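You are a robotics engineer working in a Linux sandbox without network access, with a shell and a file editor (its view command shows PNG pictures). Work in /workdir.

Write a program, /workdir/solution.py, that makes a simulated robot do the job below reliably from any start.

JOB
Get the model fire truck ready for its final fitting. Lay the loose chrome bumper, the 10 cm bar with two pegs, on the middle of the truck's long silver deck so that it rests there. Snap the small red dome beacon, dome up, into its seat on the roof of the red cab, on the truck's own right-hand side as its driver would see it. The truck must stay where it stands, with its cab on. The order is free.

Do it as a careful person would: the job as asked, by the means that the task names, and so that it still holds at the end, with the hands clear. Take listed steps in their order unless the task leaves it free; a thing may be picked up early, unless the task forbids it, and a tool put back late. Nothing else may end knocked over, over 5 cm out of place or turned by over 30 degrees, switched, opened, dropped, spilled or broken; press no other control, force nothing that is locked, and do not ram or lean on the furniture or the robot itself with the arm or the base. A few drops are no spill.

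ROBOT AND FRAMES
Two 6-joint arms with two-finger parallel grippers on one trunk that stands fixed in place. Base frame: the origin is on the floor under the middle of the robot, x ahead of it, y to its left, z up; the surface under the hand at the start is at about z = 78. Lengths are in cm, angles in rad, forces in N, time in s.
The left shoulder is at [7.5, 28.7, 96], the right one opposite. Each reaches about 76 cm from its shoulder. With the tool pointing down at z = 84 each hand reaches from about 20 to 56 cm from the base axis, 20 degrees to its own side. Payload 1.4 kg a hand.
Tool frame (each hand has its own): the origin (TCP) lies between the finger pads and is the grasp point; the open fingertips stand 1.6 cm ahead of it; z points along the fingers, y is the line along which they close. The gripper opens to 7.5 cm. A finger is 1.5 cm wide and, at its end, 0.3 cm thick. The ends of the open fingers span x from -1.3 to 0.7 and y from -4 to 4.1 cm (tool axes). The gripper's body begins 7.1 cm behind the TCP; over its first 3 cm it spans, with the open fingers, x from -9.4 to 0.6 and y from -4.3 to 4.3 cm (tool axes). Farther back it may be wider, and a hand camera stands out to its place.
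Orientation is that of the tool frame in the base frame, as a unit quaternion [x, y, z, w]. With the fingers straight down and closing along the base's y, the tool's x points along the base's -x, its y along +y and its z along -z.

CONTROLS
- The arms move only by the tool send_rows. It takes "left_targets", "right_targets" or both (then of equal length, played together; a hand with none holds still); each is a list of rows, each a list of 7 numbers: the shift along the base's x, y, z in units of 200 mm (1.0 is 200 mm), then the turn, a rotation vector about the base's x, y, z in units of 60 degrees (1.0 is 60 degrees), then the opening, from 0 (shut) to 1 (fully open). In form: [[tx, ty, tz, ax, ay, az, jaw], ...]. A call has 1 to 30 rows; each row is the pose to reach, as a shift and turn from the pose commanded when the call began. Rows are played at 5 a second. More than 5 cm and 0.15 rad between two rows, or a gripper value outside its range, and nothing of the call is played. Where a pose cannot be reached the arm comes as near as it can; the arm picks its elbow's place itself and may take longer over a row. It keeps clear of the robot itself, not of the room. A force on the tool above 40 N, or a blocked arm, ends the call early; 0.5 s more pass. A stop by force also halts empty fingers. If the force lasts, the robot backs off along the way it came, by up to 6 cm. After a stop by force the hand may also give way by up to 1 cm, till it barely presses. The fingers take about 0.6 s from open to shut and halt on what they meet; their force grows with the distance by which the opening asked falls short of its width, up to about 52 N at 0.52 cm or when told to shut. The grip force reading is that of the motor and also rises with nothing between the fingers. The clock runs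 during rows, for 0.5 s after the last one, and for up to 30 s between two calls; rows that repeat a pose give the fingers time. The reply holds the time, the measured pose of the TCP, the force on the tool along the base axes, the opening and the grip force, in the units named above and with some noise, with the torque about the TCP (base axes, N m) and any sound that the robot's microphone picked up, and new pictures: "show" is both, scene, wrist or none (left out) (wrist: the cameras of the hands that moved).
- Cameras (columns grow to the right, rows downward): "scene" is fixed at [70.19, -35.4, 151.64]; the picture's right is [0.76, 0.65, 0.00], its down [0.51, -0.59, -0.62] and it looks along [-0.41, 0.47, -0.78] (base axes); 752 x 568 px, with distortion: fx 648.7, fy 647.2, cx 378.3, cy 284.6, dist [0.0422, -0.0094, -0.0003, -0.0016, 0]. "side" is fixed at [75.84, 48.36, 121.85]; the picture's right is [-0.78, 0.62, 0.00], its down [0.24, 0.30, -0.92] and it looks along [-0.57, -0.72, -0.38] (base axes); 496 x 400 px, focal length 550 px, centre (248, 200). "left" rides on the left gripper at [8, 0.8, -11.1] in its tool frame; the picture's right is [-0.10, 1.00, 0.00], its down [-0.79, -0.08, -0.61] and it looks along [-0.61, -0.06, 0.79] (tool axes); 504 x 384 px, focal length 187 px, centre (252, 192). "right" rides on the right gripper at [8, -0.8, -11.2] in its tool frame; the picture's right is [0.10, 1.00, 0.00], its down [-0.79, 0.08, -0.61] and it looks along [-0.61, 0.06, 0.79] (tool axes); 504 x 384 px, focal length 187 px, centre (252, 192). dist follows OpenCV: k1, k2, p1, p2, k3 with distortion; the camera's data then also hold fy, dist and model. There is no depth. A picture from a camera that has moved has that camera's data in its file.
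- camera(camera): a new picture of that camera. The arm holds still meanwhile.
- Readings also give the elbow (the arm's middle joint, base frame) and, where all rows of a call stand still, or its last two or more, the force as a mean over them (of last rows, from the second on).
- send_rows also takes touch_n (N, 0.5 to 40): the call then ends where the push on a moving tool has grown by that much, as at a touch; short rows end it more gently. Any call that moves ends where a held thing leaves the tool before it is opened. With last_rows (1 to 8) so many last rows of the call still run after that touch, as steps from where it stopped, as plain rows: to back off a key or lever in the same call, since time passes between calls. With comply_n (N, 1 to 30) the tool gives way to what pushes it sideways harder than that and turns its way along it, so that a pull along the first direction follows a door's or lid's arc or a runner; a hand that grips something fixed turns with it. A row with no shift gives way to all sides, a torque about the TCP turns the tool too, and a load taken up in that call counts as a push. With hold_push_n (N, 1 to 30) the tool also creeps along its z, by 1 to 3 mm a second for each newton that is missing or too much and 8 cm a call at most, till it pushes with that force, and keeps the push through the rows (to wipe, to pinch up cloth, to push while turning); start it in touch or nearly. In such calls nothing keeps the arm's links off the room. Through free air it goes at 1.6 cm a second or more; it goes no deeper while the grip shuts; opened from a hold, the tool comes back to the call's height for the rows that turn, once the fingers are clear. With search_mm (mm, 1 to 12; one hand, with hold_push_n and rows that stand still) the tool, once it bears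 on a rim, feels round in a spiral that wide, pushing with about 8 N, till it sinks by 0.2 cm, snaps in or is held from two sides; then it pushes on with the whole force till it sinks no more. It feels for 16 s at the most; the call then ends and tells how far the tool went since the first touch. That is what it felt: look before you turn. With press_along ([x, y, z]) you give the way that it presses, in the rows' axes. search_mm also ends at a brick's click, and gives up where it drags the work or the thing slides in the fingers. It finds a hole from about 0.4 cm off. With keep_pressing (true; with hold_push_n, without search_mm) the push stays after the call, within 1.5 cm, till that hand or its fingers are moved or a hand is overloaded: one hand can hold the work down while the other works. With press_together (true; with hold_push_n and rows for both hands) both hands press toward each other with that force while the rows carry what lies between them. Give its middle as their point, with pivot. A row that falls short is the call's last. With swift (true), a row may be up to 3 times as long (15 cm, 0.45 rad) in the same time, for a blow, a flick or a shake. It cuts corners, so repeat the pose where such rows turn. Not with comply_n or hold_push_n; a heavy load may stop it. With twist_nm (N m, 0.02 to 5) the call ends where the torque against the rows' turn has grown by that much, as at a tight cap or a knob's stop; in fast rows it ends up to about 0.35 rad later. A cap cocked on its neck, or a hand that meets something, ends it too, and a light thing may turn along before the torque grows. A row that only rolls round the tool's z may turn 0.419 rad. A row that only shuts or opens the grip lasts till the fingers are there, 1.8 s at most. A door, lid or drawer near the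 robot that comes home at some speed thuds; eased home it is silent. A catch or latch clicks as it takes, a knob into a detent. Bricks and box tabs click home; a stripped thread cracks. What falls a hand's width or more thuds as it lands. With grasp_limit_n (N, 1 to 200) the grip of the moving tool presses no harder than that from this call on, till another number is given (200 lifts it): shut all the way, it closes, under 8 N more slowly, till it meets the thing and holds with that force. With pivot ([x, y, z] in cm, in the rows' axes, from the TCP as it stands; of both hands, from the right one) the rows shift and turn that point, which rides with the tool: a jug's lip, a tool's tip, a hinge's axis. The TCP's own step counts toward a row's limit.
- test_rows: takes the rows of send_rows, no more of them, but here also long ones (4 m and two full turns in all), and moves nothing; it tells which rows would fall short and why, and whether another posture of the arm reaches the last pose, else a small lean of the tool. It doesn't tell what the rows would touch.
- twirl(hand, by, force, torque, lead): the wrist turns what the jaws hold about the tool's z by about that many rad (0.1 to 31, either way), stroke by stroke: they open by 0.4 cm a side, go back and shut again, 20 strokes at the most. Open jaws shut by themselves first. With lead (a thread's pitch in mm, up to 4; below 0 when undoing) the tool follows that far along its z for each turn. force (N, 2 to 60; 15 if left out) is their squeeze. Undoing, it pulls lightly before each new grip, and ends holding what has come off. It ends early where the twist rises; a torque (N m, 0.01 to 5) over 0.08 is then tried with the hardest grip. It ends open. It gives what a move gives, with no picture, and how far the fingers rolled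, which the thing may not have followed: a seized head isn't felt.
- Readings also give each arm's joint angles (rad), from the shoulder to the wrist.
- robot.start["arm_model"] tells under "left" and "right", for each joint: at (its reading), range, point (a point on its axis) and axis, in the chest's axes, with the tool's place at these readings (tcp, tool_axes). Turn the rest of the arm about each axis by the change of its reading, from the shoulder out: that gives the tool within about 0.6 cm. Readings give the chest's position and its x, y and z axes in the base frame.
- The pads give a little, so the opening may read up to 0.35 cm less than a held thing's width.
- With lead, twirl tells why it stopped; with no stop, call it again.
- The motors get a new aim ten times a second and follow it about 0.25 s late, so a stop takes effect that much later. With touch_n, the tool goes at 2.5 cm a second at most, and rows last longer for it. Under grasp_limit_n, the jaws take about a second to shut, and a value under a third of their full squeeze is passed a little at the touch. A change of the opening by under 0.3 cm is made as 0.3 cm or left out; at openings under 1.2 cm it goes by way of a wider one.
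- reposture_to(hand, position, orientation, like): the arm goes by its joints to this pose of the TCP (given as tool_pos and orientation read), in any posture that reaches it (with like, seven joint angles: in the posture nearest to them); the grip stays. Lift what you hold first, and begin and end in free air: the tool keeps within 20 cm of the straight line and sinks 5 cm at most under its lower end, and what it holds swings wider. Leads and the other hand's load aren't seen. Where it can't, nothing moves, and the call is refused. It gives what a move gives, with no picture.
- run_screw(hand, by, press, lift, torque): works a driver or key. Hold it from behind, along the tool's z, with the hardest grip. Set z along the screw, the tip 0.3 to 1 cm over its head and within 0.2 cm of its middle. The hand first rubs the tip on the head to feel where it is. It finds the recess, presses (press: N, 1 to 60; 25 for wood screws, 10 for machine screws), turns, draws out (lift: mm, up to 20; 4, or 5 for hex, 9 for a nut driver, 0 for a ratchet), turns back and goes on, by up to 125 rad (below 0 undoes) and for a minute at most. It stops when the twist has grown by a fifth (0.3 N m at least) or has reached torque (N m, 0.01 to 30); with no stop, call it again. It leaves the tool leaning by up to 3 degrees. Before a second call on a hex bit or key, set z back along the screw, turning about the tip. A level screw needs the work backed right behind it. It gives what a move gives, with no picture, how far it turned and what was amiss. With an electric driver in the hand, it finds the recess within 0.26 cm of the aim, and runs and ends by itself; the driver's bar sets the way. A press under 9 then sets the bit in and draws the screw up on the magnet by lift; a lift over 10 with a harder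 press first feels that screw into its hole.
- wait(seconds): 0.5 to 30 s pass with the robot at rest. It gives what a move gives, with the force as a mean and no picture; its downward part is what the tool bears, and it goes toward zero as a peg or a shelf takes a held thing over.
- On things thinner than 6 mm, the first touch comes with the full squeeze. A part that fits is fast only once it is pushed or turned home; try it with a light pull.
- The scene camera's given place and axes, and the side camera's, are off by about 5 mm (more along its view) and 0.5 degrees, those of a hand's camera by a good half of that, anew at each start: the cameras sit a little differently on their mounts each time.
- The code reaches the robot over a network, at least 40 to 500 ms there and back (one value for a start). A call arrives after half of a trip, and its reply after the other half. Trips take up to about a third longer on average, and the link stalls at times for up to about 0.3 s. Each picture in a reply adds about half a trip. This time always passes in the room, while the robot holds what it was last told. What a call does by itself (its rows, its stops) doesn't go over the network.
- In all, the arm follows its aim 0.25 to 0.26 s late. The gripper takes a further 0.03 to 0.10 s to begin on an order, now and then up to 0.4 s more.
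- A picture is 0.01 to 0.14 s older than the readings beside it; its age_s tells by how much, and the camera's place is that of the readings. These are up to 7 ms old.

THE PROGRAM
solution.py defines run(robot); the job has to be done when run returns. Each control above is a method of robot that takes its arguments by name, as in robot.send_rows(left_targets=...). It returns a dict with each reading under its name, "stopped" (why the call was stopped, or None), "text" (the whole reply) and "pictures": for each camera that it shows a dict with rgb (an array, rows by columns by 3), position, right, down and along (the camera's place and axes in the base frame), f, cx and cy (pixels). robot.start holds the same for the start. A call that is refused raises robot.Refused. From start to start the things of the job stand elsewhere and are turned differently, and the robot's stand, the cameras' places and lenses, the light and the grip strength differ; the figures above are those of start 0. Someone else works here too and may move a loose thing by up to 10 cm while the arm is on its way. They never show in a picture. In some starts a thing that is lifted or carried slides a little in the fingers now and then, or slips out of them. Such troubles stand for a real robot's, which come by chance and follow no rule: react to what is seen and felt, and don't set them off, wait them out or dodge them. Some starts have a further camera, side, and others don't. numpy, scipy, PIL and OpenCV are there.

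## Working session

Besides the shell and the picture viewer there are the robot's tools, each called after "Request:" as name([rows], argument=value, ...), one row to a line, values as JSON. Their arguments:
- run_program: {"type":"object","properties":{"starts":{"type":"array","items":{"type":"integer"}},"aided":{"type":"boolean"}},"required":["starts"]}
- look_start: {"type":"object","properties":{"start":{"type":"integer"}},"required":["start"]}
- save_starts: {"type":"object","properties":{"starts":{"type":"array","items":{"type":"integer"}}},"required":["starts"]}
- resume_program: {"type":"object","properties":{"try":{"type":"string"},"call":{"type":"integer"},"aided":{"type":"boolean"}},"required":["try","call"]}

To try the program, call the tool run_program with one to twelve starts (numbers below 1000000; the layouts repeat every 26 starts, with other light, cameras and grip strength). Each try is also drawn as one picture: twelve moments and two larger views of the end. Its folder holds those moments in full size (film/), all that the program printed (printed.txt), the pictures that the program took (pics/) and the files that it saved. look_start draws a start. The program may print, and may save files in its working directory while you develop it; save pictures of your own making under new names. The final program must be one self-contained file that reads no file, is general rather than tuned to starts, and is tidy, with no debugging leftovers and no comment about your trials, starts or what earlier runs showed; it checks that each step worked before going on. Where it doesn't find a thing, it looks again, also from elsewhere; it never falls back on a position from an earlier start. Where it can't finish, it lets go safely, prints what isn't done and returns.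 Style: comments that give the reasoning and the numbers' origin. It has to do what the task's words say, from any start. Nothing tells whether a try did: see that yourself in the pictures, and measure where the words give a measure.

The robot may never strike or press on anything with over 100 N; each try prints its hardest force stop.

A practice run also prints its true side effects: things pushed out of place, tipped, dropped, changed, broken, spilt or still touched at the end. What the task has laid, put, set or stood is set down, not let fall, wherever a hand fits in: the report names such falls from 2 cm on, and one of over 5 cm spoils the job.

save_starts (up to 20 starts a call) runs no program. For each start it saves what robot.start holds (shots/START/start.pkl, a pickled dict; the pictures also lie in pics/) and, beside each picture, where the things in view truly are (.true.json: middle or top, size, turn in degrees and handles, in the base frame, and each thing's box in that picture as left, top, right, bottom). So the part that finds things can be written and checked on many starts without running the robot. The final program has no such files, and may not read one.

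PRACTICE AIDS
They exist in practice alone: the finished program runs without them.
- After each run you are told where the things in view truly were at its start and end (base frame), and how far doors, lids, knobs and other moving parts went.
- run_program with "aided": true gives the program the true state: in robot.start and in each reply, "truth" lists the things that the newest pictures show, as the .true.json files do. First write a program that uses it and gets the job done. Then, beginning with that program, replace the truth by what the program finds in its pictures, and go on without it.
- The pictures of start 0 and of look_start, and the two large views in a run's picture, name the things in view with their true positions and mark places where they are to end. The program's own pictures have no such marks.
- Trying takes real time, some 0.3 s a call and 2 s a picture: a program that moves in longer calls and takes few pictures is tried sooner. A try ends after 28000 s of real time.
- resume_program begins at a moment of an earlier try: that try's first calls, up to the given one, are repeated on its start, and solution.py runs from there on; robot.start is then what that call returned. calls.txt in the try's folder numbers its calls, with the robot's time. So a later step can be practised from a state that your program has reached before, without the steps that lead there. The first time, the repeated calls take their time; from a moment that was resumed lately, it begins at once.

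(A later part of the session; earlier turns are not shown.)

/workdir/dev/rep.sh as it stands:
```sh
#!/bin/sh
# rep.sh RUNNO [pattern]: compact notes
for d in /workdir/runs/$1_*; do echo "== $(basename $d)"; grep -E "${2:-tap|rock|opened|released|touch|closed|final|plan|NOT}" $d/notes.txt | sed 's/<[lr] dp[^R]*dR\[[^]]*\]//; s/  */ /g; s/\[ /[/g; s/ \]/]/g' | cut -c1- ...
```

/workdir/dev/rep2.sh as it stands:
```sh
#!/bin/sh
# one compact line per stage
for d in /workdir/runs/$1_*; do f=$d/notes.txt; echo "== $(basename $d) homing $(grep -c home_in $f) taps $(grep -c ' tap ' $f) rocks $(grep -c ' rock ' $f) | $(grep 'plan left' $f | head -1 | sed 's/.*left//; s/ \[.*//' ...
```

Request:
run_program(starts=[153,154,155,156,157,158,159,160,146,150], aided=true)

```text
start 153: the program ran to its end; ended at 245 s after 134 calls; force stops 0; side effects: none; picture: runs/091_start153/film.png
truly, at the start (base frame, cm): chrome bumper middle [57.4, -19.8, 79.2], turned 20.0 degrees; truck deck top [45.2, -3.8, 83.8], turned -90.0 degrees; truck cab middle [45.0, 14.8, 83.8], turned -90.0 degrees; front left wheel middle [40.8, 12.5, 80.1], turned to -0.0 degrees (shut 0.0, open 360.0); boom rest middle [45.0, 7.4, 85.1], turned -90.0 degrees; front right wheel middle [49.2, 12.5, 80.1], turned to -0.0 degrees (shut 0.0, open 360.0); model fire truck middle [44.9, -2.9, 82.1], turned -90.0 degrees; roof beacon middle [57.0, 12.0, 78.6], turned -90.0 degrees; rear left wheel middle [41.5, -15.4, 80.1], turned to -0.0 degrees (shut 0.0, open 360.0); rear right wheel middle [48.4, -15.4, 80.1], turned to -0.0 degrees (shut 0.0, open 360.0); wax tin middle [65.5, -43.0, 78.7], turned -90.0 degrees; dusting brush middle [60.7, -63.4, 78.5], turned -89.0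 degrees
truly, at the end (base frame, cm): chrome bumper middle [45.5, -3.6, 85.0], turned 0.0 degrees; truck deck top [45.2, -3.6, 83.8], turned -90.0 degrees; truck cab middle [44.8, 15.0, 83.8], turned -89.0 degrees; roof beacon middle [47.4, 15.5, 87.7], turned -68.0 degrees; rear left wheel middle [41.6, -15.2, 80.1], turned to -5.9 degrees (shut 0.0, open 360.0); front left wheel middle [40.8, 12.7, 80.1], turned to -5.5 degrees (shut 0.0, open 360.0); rear right wheel middle [48.5, -15.2, 80.1], turned to -5.7 degrees (shut 0.0, open 360.0); boom rest middle [45.0, 7.6, 85.1], turned -90.0 degrees; front right wheel middle [49.2, 12.7, 80.1], turned to -5.6 degrees (shut 0.0, open 360.0)
truly, parts that move: front left wheel turns from 0 (shut) to 360 (open) degrees: -0 at the start, -5.6 to 0.6 on the way, -5.5 at the end; front right wheel turns from 0 (shut) to 360 (open) degrees: -0 at the start, -5.7 to 0.6 on the way, -5.6 at the end; rear left wheel turns from 0 (shut) to 360 (open) degrees: -0 at the start, -6 to 0.6 on the way, -5.9 at the end; rear right wheel turns from 0 (shut) to 360 (open) degrees: -0 at the start, -5.8 to 0.6 on the way, -5.7 at the end
   #85 heard: snap
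lay_bumper: the bumper has been moved

start 154: the program ran to its end; ended at 175 s after 102 calls; force stops 0; side effects: none; picture: runs/091_start154/film.png
truly, at the start (base frame, cm): chrome bumper middle [53.1, -16.5, 79.3], turned -5.0 degrees; truck deck top [40.2, -3.8, 83.8], turned -90.0 degrees; truck cab middle [40.0, 14.8, 83.8], turned -90.0 degrees; boom rest middle [40.0, 7.4, 85.1], turned -90.0 degrees; front left wheel middle [35.8, 12.5, 80.1], turned to -0.0 degrees (shut 0.0, open 360.0); front right wheel middle [44.2, 12.5, 80.1], turned to -0.0 degrees (shut 0.0, open 360.0); model fire truck middle [39.9, -2.9, 82.1], turned -90.0 degrees; roof beacon middle [52.0, 12.0, 78.6], turned -90.0 degrees; rear left wheel middle [36.5, -15.4, 80.1], turned to -0.0 degrees (shut 0.0, open 360.0); rear right wheel middle [43.4, -15.4, 80.1], turned to -0.0 degrees (shut 0.0, open 360.0); wax tin middle [60.5, -43.0, 78.7], turned -90.0 degrees; dusting brush middle [55.7, -63.4, 78.5], turned -89.0 degrees; cement brush middle [59.5, -61.1, 78.3], turned -92.0 degrees; wide paint brush middle [63.0, -61.2, 78.4], turned -86.0 degrees
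truly, at the end (base frame, cm): chrome bumper middle [40.4, -4.0, 85.0], turned 179.0 degrees; truck deck top [40.2, -4.0, 83.8], turned -90.0 degrees; truck cab middle [39.8, 14.6, 83.8], turned -89.0 degrees; rear left wheel middle [36.6, -15.6, 80.1], turned to 5.6 degrees (shut 0.0, open 360.0); roof beacon middle [42.4, 15.1, 87.7], turned -66.0 degrees; front left wheel middle [35.8, 12.3, 80.1], turned to 5.6 degrees (shut 0.0, open 360.0); rear right wheel middle [43.5, -15.6, 80.1], turned to 5.6 degrees (shut 0.0, open 360.0); boom rest middle [40.0, 7.1, 85.1], turned -90.0 degrees; front right wheel middle [44.2, 12.3, 80.1], turned to 5.6 degrees (shut 0.0, open 360.0); wax tin middle [60.5, -43.0, 78.7], turned -90.0 degrees
truly, parts that move: front left wheel turns from 0 (shut) to 360 (open) degrees: -0 at the start, -0 to 7 on the way, 5.6 at the end; front right wheel turns from 0 (shut) to 360 (open) degrees: -0 at the start, -0 to 7 on the way, 5.6 at the end; rear left wheel turns from 0 (shut) to 360 (open) degrees: -0 at the start, -0 to 5.6 on the way, 5.6 at the end; rear right wheel turns from 0 (shut) to 360 (open) degrees: -0 at the start, -0 to 7 on the way, 5.6 at the end
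   #66 heard: snap

start 155: the program ran to its end; ended at 190 s after 125 calls; force stops 0; side effects: none; picture: runs/091_start155/film.png
truly, at the start (base frame, cm): chrome bumper middle [51.7, -18.1, 79.4], turned -110.0 degrees; truck deck top [40.2, -13.8, 83.8], turned -90.0 degrees; truck cab middle [40.0, 4.8, 83.8], turned -90.0 degrees; front left wheel middle [35.8, 2.5, 80.1], turned to -0.0 degrees (shut 0.0, open 360.0); boom rest middle [40.0, -2.7, 85.1], turned -90.0 degrees; front right wheel middle [44.2, 2.5, 80.1], turned to -0.0 degrees (shut 0.0, open 360.0); model fire truck middle [39.9, -12.9, 82.1], turned -90.0 degrees; rear left wheel middle [36.5, -25.4, 80.1], turned to -0.0 degrees (shut 0.0, open 360.0); roof beacon middle [52.0, 2.0, 78.6], turned -90.0 degrees; rear right wheel middle [43.4, -25.4, 80.1], turned to -0.0 degrees (shut 0.0, open 360.0); wax tin middle [60.5, -53.0, 78.7], turned -90.0 degrees
truly, at the end (base frame, cm): chrome bumper middle [40.7, -14.0, 85.0], turned 1.0 degrees; truck deck top [40.2, -14.4, 83.8], turned -90.0 degrees; truck cab middle [40.0, 4.1, 83.8], turned -89.0 degrees; rear left wheel middle [36.5, -26.0, 80.1], turned to 16.9 degrees (shut 0.0, open 360.0); rear right wheel middle [43.4, -26.0, 80.1], turned to 16.9 degrees (shut 0.0, open 360.0); model fire truck middle [39.9, -13.6, 82.1], turned -90.0 degrees; roof beacon middle [42.6, 4.5, 87.7], turned -72.0 degrees; boom rest middle [40.0, -3.3, 85.1], turned -90.0 degrees; clothes peg leg middle [57.1, 54.0, 79.0], turned to -0.0 degrees (shut 0.0, open 14.0); clothes peg middle [57.0, 53.5, 78.4], turned -95.0 degrees; front left wheel middle [35.8, 1.9, 80.1], turned to 17.0 degrees (shut 0.0, open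 360.0); wax tin middle [60.5, -53.0, 78.7], turned -90.0 degrees
truly, parts that move: front left wheel turns from 0 (shut) to 360 (open) degrees: -0 at the start, -0 to 17 on the way, 17 at the end; front right wheel turns from 0 (shut) to 360 (open) degrees: -0 at the start, -0 to 16.9 on the way, 16.9 at the end; rear left wheel turns from 0 (shut) to 360 (open) degrees: -0 at the start, -0 to 16.9 on the way, 16.9 at the end; rear right wheel turns from 0 (shut) to 360 (open) degrees: -0 at the start, -0 to 16.9 on the way, 16.9 at the end; clothes peg leg turns from 0 (shut) to 14 (open) degrees: -0 at the start, -0 to -0 on the way, -0 at the end
   #89 heard: snap

start 156: the program ran to its end; ended at 180 s after 88 calls; force stops 0; side effects: none; picture: runs/091_start156/film.png
truly, at the start (base frame, cm): chrome bumper middle [51.4, -10.1, 79.4], turned 105.0 degrees; truck deck top [40.2, -13.8, 83.8], turned -90.0 degrees; truck cab middle [40.0, 4.8, 83.8], turned -90.0 degrees; front left wheel middle [35.8, 2.5, 80.1], turned to -0.0 degrees (shut 0.0, open 360.0); boom rest middle [40.0, -2.7, 85.1], turned -90.0 degrees; front right wheel middle [44.2, 2.5, 80.1], turned to -0.0 degrees (shut 0.0, open 360.0); model fire truck middle [39.9, -12.9, 82.1], turned -90.0 degrees; rear left wheel middle [36.5, -25.4, 80.1], turned to -0.0 degrees (shut 0.0, open 360.0); roof beacon middle [52.0, 2.0, 78.6], turned -90.0 degrees; rear right wheel middle [43.4, -25.4, 80.1], turned to -0.0 degrees (shut 0.0, open 360.0); wax tin middle [60.5, -53.0, 78.7], turned -90.0 degrees
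truly, at the end (base frame, cm): chrome bumper middle [40.1, -13.2, 85.0], turned -180.0 degrees; truck deck top [40.2, -14.0, 83.8], turned -90.0 degrees; truck cab middle [39.9, 4.5, 83.8], turned -89.0 degrees; rear left wheel middle [36.5, -25.6, 80.1], turned to 5.6 degrees (shut 0.0, open 360.0); rear right wheel middle [43.4, -25.6, 80.1], turned to 5.6 degrees (shut 0.0, open 360.0); model fire truck middle [39.9, -13.1, 82.1], turned -90.0 degrees; roof beacon middle [42.5, 5.0, 87.7], turned -67.0 degrees; boom rest middle [40.0, -2.9, 85.1], turned -90.0 degrees; clothes peg leg middle [57.1, 54.0, 79.0], turned to -0.0 degrees (shut 0.0, open 14.0); front left wheel middle [35.8, 2.3, 80.1], turned to 5.6 degrees (shut 0.0, open 360.0); wax tin middle [60.5, -53.0, 78.7], turned -90.0 degrees
truly, parts that move: front left wheel turns from 0 (shut) to 360 (open) degrees: -0 at the start, -0 to 5.6 on the way, 5.6 at the end; front right wheel turns from 0 (shut) to 360 (open) degrees: -0 at the start, -0 to 5.6 on the way, 5.6 at the end; rear left wheel turns from 0 (shut) to 360 (open) degrees: -0 at the start, -0 to 5.6 on the way, 5.6 at the end; rear right wheel turns from 0 (shut) to 360 (open) degrees: -0 at the start, -0 to 5.6 on the way, 5.6 at the end; clothes peg leg turns from 0 (shut) to 14 (open) degrees: -0 at the start, -0 to -0 on the way, -0 at the end; magnifier head turns from -15 (shut) to 60 (open) degrees: -0 at the start, -0 to -0 on the way, -0 at the end
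   #53 heard: snap

start 157: the program ran to its end; ended at 228 s after 117 calls; force stops 0; side effects: none; picture: runs/091_start157/film.png
truly, at the start (base frame, cm): chrome bumper middle [56.3, -9.4, 79.2], turned 9.0 degrees; truck deck top [45.2, -8.8, 83.8], turned -90.0 degrees; truck cab middle [45.0, 9.8, 83.8], turned -90.0 degrees; front left wheel middle [40.8, 7.5, 80.1], turned to -0.0 degrees (shut 0.0, open 360.0); boom rest middle [45.0, 2.4, 85.1], turned -90.0 degrees; front right wheel middle [49.2, 7.5, 80.1], turned to -0.0 degrees (shut 0.0, open 360.0); model fire truck middle [44.9, -7.9, 82.1], turned -90.0 degrees; roof beacon middle [57.0, 7.0, 78.6], turned -90.0 degrees; rear left wheel middle [41.5, -20.4, 80.1], turned to -0.0 degrees (shut 0.0, open 360.0); rear right wheel middle [48.4, -20.4, 80.1], turned to -0.0 degrees (shut 0.0, open 360.0); wax tin middle [65.5, -48.0, 78.7], turned -90.0 degrees
truly, at the end (base frame, cm): chrome bumper middle [46.1, -8.7, 85.0], turned 0.0 degrees; truck deck top [45.2, -9.0, 83.8], turned -90.0 degrees; truck cab middle [44.8, 9.7, 83.8], turned -89.0 degrees; rear left wheel middle [41.6, -20.6, 80.1], turned to 5.6 degrees (shut 0.0, open 360.0); rear right wheel middle [48.5, -20.6, 80.1], turned to 5.6 degrees (shut 0.0, open 360.0); roof beacon middle [47.4, 10.1, 87.7], turned -66.0 degrees; front left wheel middle [40.8, 7.3, 80.1], turned to 5.6 degrees (shut 0.0, open 360.0); boom rest middle [45.0, 2.1, 85.1], turned -90.0 degrees; front right wheel middle [49.2, 7.3, 80.1], turned to 5.6 degrees (shut 0.0, open 360.0)
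truly, parts that move: front left wheel turns from 0 (shut) to 360 (open) degrees: -0 at the start, -0 to 5.6 on the way, 5.6 at the end; front right wheel turns from 0 (shut) to 360 (open) degrees: -0 at the start, -0 to 5.6 on the way, 5.6 at the end; rear left wheel turns from 0 (shut) to 360 (open) degrees: -0 at the start, -0 to 5.6 on the way, 5.6 at the end; rear right wheel turns from 0 (shut) to 360 (open) degrees: -0 at the start, -0 to 5.6 on the way, 5.6 at the end
   #72 heard: snap
lay_bumper: the bumper has been moved

start 158: the program ran to its end; ended at 334 s after 205 calls; force stops 0; side effects: none; picture: runs/091_start158/film.png
truly, at the start (base frame, cm): chrome bumper middle [52.1, -7.6, 79.4], turned 147.0 degrees; truck deck top [40.2, -8.8, 83.8], turned -90.0 degrees; truck cab middle [40.0, 9.8, 83.8], turned -90.0 degrees; boom rest middle [40.0, 2.3, 85.1], turned -90.0 degrees; front left wheel middle [35.8, 7.5, 80.1], turned to -0.0 degrees (shut 0.0, open 360.0); rear left wheel middle [36.5, -20.4, 80.1], turned to -0.0 degrees (shut 0.0, open 360.0); model fire truck middle [39.9, -7.9, 82.1], turned -90.0 degrees; front right wheel middle [44.2, 7.5, 80.1], turned to -0.0 degrees (shut 0.0, open 360.0); rear right wheel middle [43.4, -20.4, 80.1], turned to -0.0 degrees (shut 0.0, open 360.0); roof beacon middle [52.0, 7.0, 78.6], turned -90.0 degrees
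truly, at the end (base frame, cm): chrome bumper middle [40.4, -9.1, 85.0], turned -180.0 degrees; truck deck top [40.2, -9.0, 83.8], turned -90.0 degrees; truck cab middle [39.8, 9.7, 83.8], turned -89.0 degrees; rear left wheel middle [36.5, -20.6, 80.1], turned to 5.6 degrees (shut 0.0, open 360.0); rear right wheel middle [43.4, -20.6, 80.1], turned to 5.6 degrees (shut 0.0, open 360.0); roof beacon middle [42.4, 10.1, 87.7], turned -69.0 degrees; front left wheel middle [35.8, 7.3, 80.1], turned to 5.6 degrees (shut 0.0, open 360.0); model fire truck middle [39.9, -8.1, 82.1], turned -90.0 degrees; front right wheel middle [44.2, 7.3, 80.1], turned to 5.5 degrees (shut 0.0, open 360.0); boom rest middle [40.0, 2.1, 85.1], turned -90.0 degrees; clothes peg leg middle [57.1, 59.0, 79.0], turned to -0.0 degrees (shut 0.0, open 14.0)
truly, parts that move: front left wheel turns from 0 (shut) to 360 (open) degrees: -0 at the start, -0 to 5.7 on the way, 5.6 at the end; rear left wheel turns from 0 (shut) to 360 (open) degrees: -0 at the start, -0 to 5.7 on the way, 5.6 at the end; front right wheel turns from 0 (shut) to 360 (open) degrees: -0 at the start, -0 to 5.7 on the way, 5.5 at the end; rear right wheel turns from 0 (shut) to 360 (open) degrees: -0 at the start, -0 to 5.7 on the way, 5.6 at the end; clothes peg leg turns from 0 (shut) to 14 (open) degrees: -0 at the start, -0 to -0 on the way, -0 at the end
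   #166 heard: snap

start 159: the program ran to its end; ended at 200 s after 124 calls; force stops 0; side effects: none; picture: runs/091_start159/film.png
truly, at the start (base frame, cm): chrome bumper middle [51.8, -5.8, 79.4], turned -123.0 degrees; truck deck top [40.2, -8.8, 83.8], turned -90.0 degrees; truck cab middle [40.0, 9.8, 83.8], turned -90.0 degrees; front left wheel middle [35.8, 7.5, 80.1], turned to -0.0 degrees (shut 0.0, open 360.0); boom rest middle [40.0, 2.3, 85.1], turned -90.0 degrees; front right wheel middle [44.2, 7.5, 80.1], turned to -0.0 degrees (shut 0.0, open 360.0); model fire truck middle [39.9, -7.9, 82.1], turned -90.0 degrees; roof beacon middle [52.0, 7.0, 78.6], turned -90.0 degrees; rear left wheel middle [36.5, -20.4, 80.1], turned to -0.0 degrees (shut 0.0, open 360.0); wax tin middle [60.5, -48.0, 78.7], turned -90.0 degrees; dusting brush middle [55.7, -68.4, 78.5], turned -89.0 degrees; cement brush middle [59.5, -66.1, 78.3], turned -92.0 degrees
truly, at the end (base frame, cm): chrome bumper middle [40.3, -9.0, 85.0], turned -179.0 degrees; truck deck top [40.2, -9.0, 83.8], turned -90.0 degrees; truck cab middle [40.0, 9.7, 83.8], turned -89.0 degrees; rear left wheel middle [36.5, -20.6, 80.1], turned to 5.6 degrees (shut 0.0, open 360.0); roof beacon middle [42.6, 10.1, 87.7], turned -71.0 degrees; front left wheel middle [35.8, 7.3, 80.1], turned to 5.6 degrees (shut 0.0, open 360.0); model fire truck middle [39.9, -8.1, 82.1], turned -90.0 degrees; front right wheel middle [44.2, 7.3, 80.1], turned to 5.6 degrees (shut 0.0, open 360.0); boom rest middle [40.0, 2.1, 85.1], turned -90.0 degrees; wax tin middle [60.5, -48.0, 78.7], turned -90.0 degrees
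truly, parts that move: front left wheel turns from 0 (shut) to 360 (open) degrees: -0 at the start, -0 to 5.6 on the way, 5.6 at the end; front right wheel turns from 0 (shut) to 360 (open) degrees: -0 at the start, -0 to 5.6 on the way, 5.6 at the end; rear left wheel turns from 0 (shut) to 360 (open) degrees: -0 at the start, -0 to 5.6 on the way, 5.6 at the end; clothes peg leg turns from 0 (shut) to 14 (open) degrees: -0 at the start, -0 to -0 on the way, -0 at the end
   #86 heard: snap

start 160: the program ran to its end; ended at 470 s after 290 calls; force stops 0; side effects: none; picture: runs/091_start160/film.png
truly, at the start (base frame, cm): chrome bumper middle [55.9, -24.8, 79.2], turned 24.0 degrees; truck deck top [45.2, -8.8, 83.8], turned -90.0 degrees; truck cab middle [45.0, 9.8, 83.8], turned -90.0 degrees; front left wheel middle [40.8, 7.5, 80.1], turned to -0.0 degrees (shut 0.0, open 360.0); boom rest middle [45.0, 2.4, 85.1], turned -90.0 degrees; front right wheel middle [49.2, 7.5, 80.1], turned to -0.0 degrees (shut 0.0, open 360.0); model fire truck middle [44.9, -7.9, 82.1], turned -90.0 degrees; roof beacon middle [57.0, 7.0, 78.6], turned -90.0 degrees; rear left wheel middle [41.5, -20.4, 80.1], turned to -0.0 degrees (shut 0.0, open 360.0); rear right wheel middle [48.4, -20.4, 80.1], turned to -0.0 degrees (shut 0.0, open 360.0)
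truly, at the end (base frame, cm): chrome bumper middle [45.1, -8.9, 85.0], turned 1.0 degrees; truck deck top [45.2, -9.0, 83.8], turned -90.0 degrees; truck cab middle [44.9, 9.7, 83.8], turned -89.0 degrees; rear left wheel middle [41.6, -20.6, 80.1], turned to 5.5 degrees (shut 0.0, open 360.0); roof beacon middle [47.5, 10.1, 87.7], turned -72.0 degrees; rear right wheel middle [48.5, -20.6, 80.1], turned to 5.6 degrees (shut 0.0, open 360.0); front left wheel middle [40.8, 7.3, 80.1], turned to 5.6 degrees (shut 0.0, open 360.0); boom rest middle [45.0, 2.1, 85.1], turned -90.0 degrees; front right wheel middle [49.2, 7.3, 80.1], turned to 5.6 degrees (shut 0.0, open 360.0)
truly, parts that move: front left wheel turns from 0 (shut) to 360 (open) degrees: -0 at the start, -0 to 5.7 on the way, 5.6 at the end; front right wheel turns from 0 (shut) to 360 (open) degrees: -0 at the start, -0 to 5.6 on the way, 5.6 at the end; rear left wheel turns from 0 (shut) to 360 (open) degrees: -0 at the start, -0 to 5.6 on the way, 5.5 at the end; rear right wheel turns from 0 (shut) to 360 (open) degrees: -0 at the start, -0 to 5.6 on the way, 5.6 at the end; boom turns from 0 (shut) to 45 (open) degrees: 0 at the start, 0 to 0 on the way, 0 at the end
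   #255 heard: snap

start 146: the program ran to its end; ended at 213 s after 102 calls; force stops 0; side effects: none; picture: runs/091_start146/film.png
truly, at the start (base frame, cm): chrome bumper middle [57.0, -20.8, 79.4], turned -149.0 degrees; truck deck top [45.2, -8.8, 83.8], turned -90.0 degrees; truck cab middle [45.0, 9.8, 83.8], turned -90.0 degrees; front left wheel middle [40.8, 7.5, 80.1], turned to -0.0 degrees (shut 0.0, open 360.0); boom rest middle [45.0, 2.3, 85.1], turned -90.0 degrees; model fire truck middle [44.9, -7.9, 82.1], turned -90.0 degrees; front right wheel middle [49.2, 7.5, 80.1], turned to -0.0 degrees (shut 0.0, open 360.0); rear left wheel middle [41.5, -20.4, 80.1], turned to -0.0 degrees (shut 0.0, open 360.0); roof beacon middle [57.0, 7.0, 78.6], turned -90.0 degrees; wax tin middle [65.5, -48.0, 78.7], turned -90.0 degrees
truly, at the end (base frame, cm): chrome bumper middle [45.4, -9.2, 85.0], turned 180.0 degrees; truck deck top [45.2, -9.0, 83.8], turned -90.0 degrees; truck cab middle [44.9, 9.6, 83.8], turned -89.0 degrees; rear left wheel middle [41.6, -20.6, 80.1], turned to 5.6 degrees (shut 0.0, open 360.0); roof beacon middle [47.4, 10.1, 87.7], turned -69.0 degrees; front left wheel middle [40.8, 7.3, 80.1], turned to 5.6 degrees (shut 0.0, open 360.0); model fire truck middle [44.9, -8.1, 82.1], turned -90.0 degrees
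truly, parts that move: front left wheel turns from 0 (shut) to 360 (open) degrees: -0 at the start, -0 to 5.6 on the way, 5.6 at the end; front right wheel turns from 0 (shut) to 360 (open) degrees: -0 at the start, -0 to 5.6 on the way, 5.6 at the end; rear left wheel turns from 0 (shut) to 360 (open) degrees: -0 at the start, -0 to 5.6 on the way, 5.6 at the end; rear right wheel turns from 0 (shut) to 360 (open) degrees: 5.6 at the start, 5.6 to 5.6 on the way, 5.6 at the end
   #60 heard: snap

start 150: the program ran to its end; ended at 253 s after 161 calls; force stops 0; side effects: none; picture: runs/091_start150/film.png
truly, at the start (base frame, cm): chrome bumper middle [56.6, -19.3, 79.4], turned 124.0 degrees; truck deck top [45.2, -3.8, 83.8], turned -90.0 degrees; truck cab middle [45.0, 14.8, 83.8], turned -90.0 degrees; front left wheel middle [40.8, 12.5, 80.1], turned to -0.0 degrees (shut 0.0, open 360.0); boom rest middle [45.0, 7.3, 85.1], turned -90.0 degrees; front right wheel middle [49.2, 12.5, 80.1], turned to -0.0 degrees (shut 0.0, open 360.0); model fire truck middle [44.9, -2.9, 82.1], turned -90.0 degrees; roof beacon middle [57.0, 12.0, 78.6], turned -90.0 degrees; rear left wheel middle [41.5, -15.4, 80.1], turned to -0.0 degrees (shut 0.0, open 360.0); rear right wheel middle [48.4, -15.4, 80.1], turned to -0.0 degrees (shut 0.0, open 360.0); wax tin middle [65.5, -43.0, 78.7], turned -90.0 degrees; dusting brush middle [60.7, -63.4, 78.5], turned -89.0 degrees
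truly, at the end (base frame, cm): chrome bumper middle [45.3, -3.5, 85.0], turned -179.0 degrees; truck deck top [45.2, -3.6, 83.8], turned -90.0 degrees; truck cab middle [45.0, 15.0, 83.8], turned -91.0 degrees; rear left wheel middle [41.6, -15.2, 80.1], turned to -5.7 degrees (shut 0.0, open 360.0); roof beacon middle [47.6, 15.4, 87.7], turned -68.0 degrees; front left wheel middle [40.8, 12.7, 80.1], turned to -5.5 degrees (shut 0.0, open 360.0); rear right wheel middle [48.5, -15.2, 80.1], turned to -5.6 degrees (shut 0.0, open 360.0); boom rest middle [45.0, 7.5, 85.1], turned -90.0 degrees; front right wheel middle [49.2, 12.7, 80.1], turned to -5.6 degrees (shut 0.0, open 360.0)
truly, parts that move: front left wheel turns from 0 (shut) to 360 (open) degrees: -0 at the start, -5.5 to 0.2 on the way, -5.5 at the end; front right wheel turns from 0 (shut) to 360 (open) degrees: -0 at the start, -5.6 to 0.2 on the way, -5.6 at the end; rear left wheel turns from 0 (shut) to 360 (open) degrees: -0 at the start, -5.7 to 0.2 on the way, -5.7 at the end; rear right wheel turns from 0 (shut) to 360 (open) degrees: -0 at the start, -5.7 to 0.2 on the way, -5.6 at the end
   #125 heard: snap
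```

```bash
cd /workdir/dev; cp -r src src_091; ./rep2.sh 091; ./rep.sh 091 "rehearsed|before close|closed <" | cut -c1-140
```

```text
== 091_start146 homing 18 taps 2 rocks 0 |  (37.02 -55 30) t3 w0.59  |  right (16.30 (-90 (-0.15 0 0) 2.80 0) 0 4 -4)  w 1.41 t6 y-152  | bu[  0.5 -18.8  85. ] t0 y180
== 091_start150 homing 31 taps 6 rocks 0 |  (27.12 -55 30) t3 w0.6  |  right (16.00 (-90 (-0.15 0 0) 2.80 0) 0 16 0)  w 1.4 t2 y124  | bu[  0.3 -18.5  85. ] t0 y-179
== 091_start153 homing 19 taps 5 rocks 0 |  (24.69 -55 27) t2 w0.58  |  right (16.00 (0 (2.00 0 0) 3.90 8) 0 8 0)  w 2.59 t1 y23  | bu[  0.7 -18.6  85. ] t0 y0
#101 TROUBLE lay_bumper the bumper has been moved be[ 2.6 0.4 87.7] t0 y-68> bu[ 8.8 -38.7 79.2] t0 y23 
== 091_start154 homing 21 taps 1 rocks 0 |  (14.11 -55 15) t1 w0.61  |  right (0.00 (-90 (-0.15 0 0) 2.80 0) 0 0 0)  w 1.41 t1 y-6  | bu[  0.6 -18.6  85. ] t0 y179
== 091_start155 homing 15 taps 6 rocks 0 |  (20.50 -50 24) t0 w0.6  |  right (0.00 (90 (-0.15 0 0) 2.80 0) 0 0 0)  w 1.43 t4 y-110  | bu[  0.7 -18.1  85. ] t0 y1
== 091_start156 homing 14 taps 1 rocks 0 |  (24.12 -55 27) t2 w0.59  |  right (4.00 (-90 (-0.15 0 0) 2.80 0) 0 4 0)  w 1.41 t2 y106  | bu[  0.2 -17.7  85. ] t0 y-180
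== 091_start157 homing 25 taps 1 rocks 0 |  (27.12 -55 30) t2 w0.58  |  right (69.42 (-90 (-0.15 0 0) 2.80 0) 0 -12 8)  w 1.43 t2 y7  | bu[  1.3 -18.4  85. ] t0 y0
#87 TROUBLE lay_bumper the bumper has been moved be[ 2.6 0.4 87.7] t0 y-66> bu[ 10.7 -12. 79.2] t0 y9 
== 091_start158 homing 54 taps 4 rocks 0 |  (18.12 -55 21) t6 w0.59  |  right (20.00 (-90 (-0.15 0 0) 2.80 0) 0 20 0)  w 1.39 t3 y146  | bu[  0.6 -18.8  85. ] t0 y-180
== 091_start159 homing 31 taps 1 rocks 0 |  (17.50 -50 21) t3 w0.6  |  right (20.00 (180 (2.00 0 0) 3.90 8) 0 12 0)  w 2.58 t3 y-120  | bu[  0.3 -18.7  85. ] t0 y-179
== 091_start160 homing 44 taps 22 rocks 0 |  (27.12 -55 30) t1 w0.59  |  right (28.00 (0 (2.00 0 0) 3.90 8) 0 20 0)  w 2.59 t2 y24  | bu[  0.2 -18.6  85. ] t0 y1
== 091_start146
#41 rehearsed [-0.01 0.05 -0.04] be[12. -2.6 78.6] t0 y-90> 
#42 before close be[12. -2.6 78.6] t0 y-90> [0.59 0. 1.52] 6 7 [-0. -0. 0.02] 
#44 closed be[12. -2.6 78.6] t3 y-91> 0.59 [0.01 0.02 -0.01] 
== 091_start150
#42 rehearsed [0.04 -0.04 -0.05] be[12. -2.8 78.6] t0 y-90> 
#79 rehearsed [0. -0.04 0.02] be[12. -3. 78.6] t0 y-90> 
#80 before close be[12. -3. 78.6] t0 y-90> [0.53 -0. 1.5] 23 24 [0.01 0.04 0.08] 
#82 closed be[12. -3. 78.6] t3 y-90> 0.6 [0. 0. 0.] 
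== 091_start153
#45 rehearsed [-0.02 0.05 -0.03] be[12. -2.8 78.6] t0 y-90> 
#46 before close be[12. -2.8 78.6] t0 y-90> [0.52 0. 1.58] 8 9 [0.02 0.03 0.06] 
#48 closed be[12. -2.8 78.6] t2 y-91> 0.58 [0. 0. 0.] 
== 091_start154
#55 rehearsed [0.03 -0.02 -0.02] be[12. -2.6 78.6] t0 y-90> 
#56 before close be[12. -2.6 78.6] t0 y-90> [0.34 0. 1.6] 15 16 [0.01 0.03 0.06] 
#58 closed be[12. -2.6 78.6] t1 y-90> 0.61 [0. 0. 0.] 
== 091_start155
#43 rehearsed [-0.05 0.08 -0.04] be[12. -2.6 78.6] t0 y-90> 
#44 before close be[12. -2.6 78.6] t0 y-90> [0.57 0. 1.55] 8 9 [0.01 0.03 0.05] 
#46 closed be[12. -2.6 78.6] t0 y-90> 0.6 [-0. 0.01 0.] 
== 091_start156
#42 rehearsed [0. 0. 0.01] be[12. -2.6 78.6] t0 y-90> 
#43 before close be[12. -2.6 78.6] t0 y-90> [0.5 -0. 1.57] 8 9 [-0.04 -0.02 0.02] 
#45 closed be[12. -2.6 78.6] t2 y-91> 0.59 [-0.02 -0.05 0.01] 
== 091_start157
#57 rehearsed [0.01 -0.01 0.02] be[12. -2.6 78.6] t0 y-90> 
#58 before close be[12. -2.6 78.6] t0 y-90> [0.45 0. 1.52] 14 15 [-0.03 -0.01 0.01] 
#60 closed be[12. -2.6 78.6] t2 y-90> 0.58 [-0. 0.01 0.] 
== 091_start158
#43 rehearsed [0.01 -0.04 -0.04] be[12. -2.6 78.6] t0 y-90> 
#54 rehearsed [0.05 -0. 0.06] be[12. -2.6 78.6] t0 y-90> 
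#81 rehearsed [-0.02 -0.03 -0.03] be[12. -2.6 78.6] t0 y-90> 
#102 rehearsed [-0.08 0.05 -0.04] be[12. -2.6 78.6] t0 y-90> 
#133 rehearsed [-0.05 0.03 -0.03] be[12. -2.6 78.6] t0 y-90> 
#134 before close be[12. -2.6 78.6] t0 y-90> [0.51 -0. 1.54] 43 48 [-0. 0.01 0.03] 
#136 closed be[12. -2.6 78.6] t6 y-90> 0.59 [-0.01 0. 0.] 
== 091_start159
#43 rehearsed [0.04 0. -0.04] be[12. -2.6 78.6] t0 y-90> 
#70 rehearsed [0.04 -0.02 0.03] be[12. -2.6 78.6] t0 y-90> 
#71 before close be[12. -2.6 78.6] t0 y-90> [0.4 -0. 1.53] 19 21 [-0.07 -0.03 0.03] 
#73 closed be[12. -2.6 78.6] t3 y-90> 0.6 [-0. 0.01 0.] 
== 091_start160
#87 rehearsed [-0. 0.03 0.] be[12. -2.6 78.6] t0 y-90> 
#102 rehearsed [0.03 -0.01 0.01] be[12. -2.6 78.6] t0 y-90> 
#103 before close be[12. -2.6 78.6] t0 y-90> [0.46 0. 1.54] 35 37 [-0.01 0.01 0.03] 
#105 closed be[12. -2.6 78.6] t1 y-90> 0.59 [0. 0. 0.] 
```

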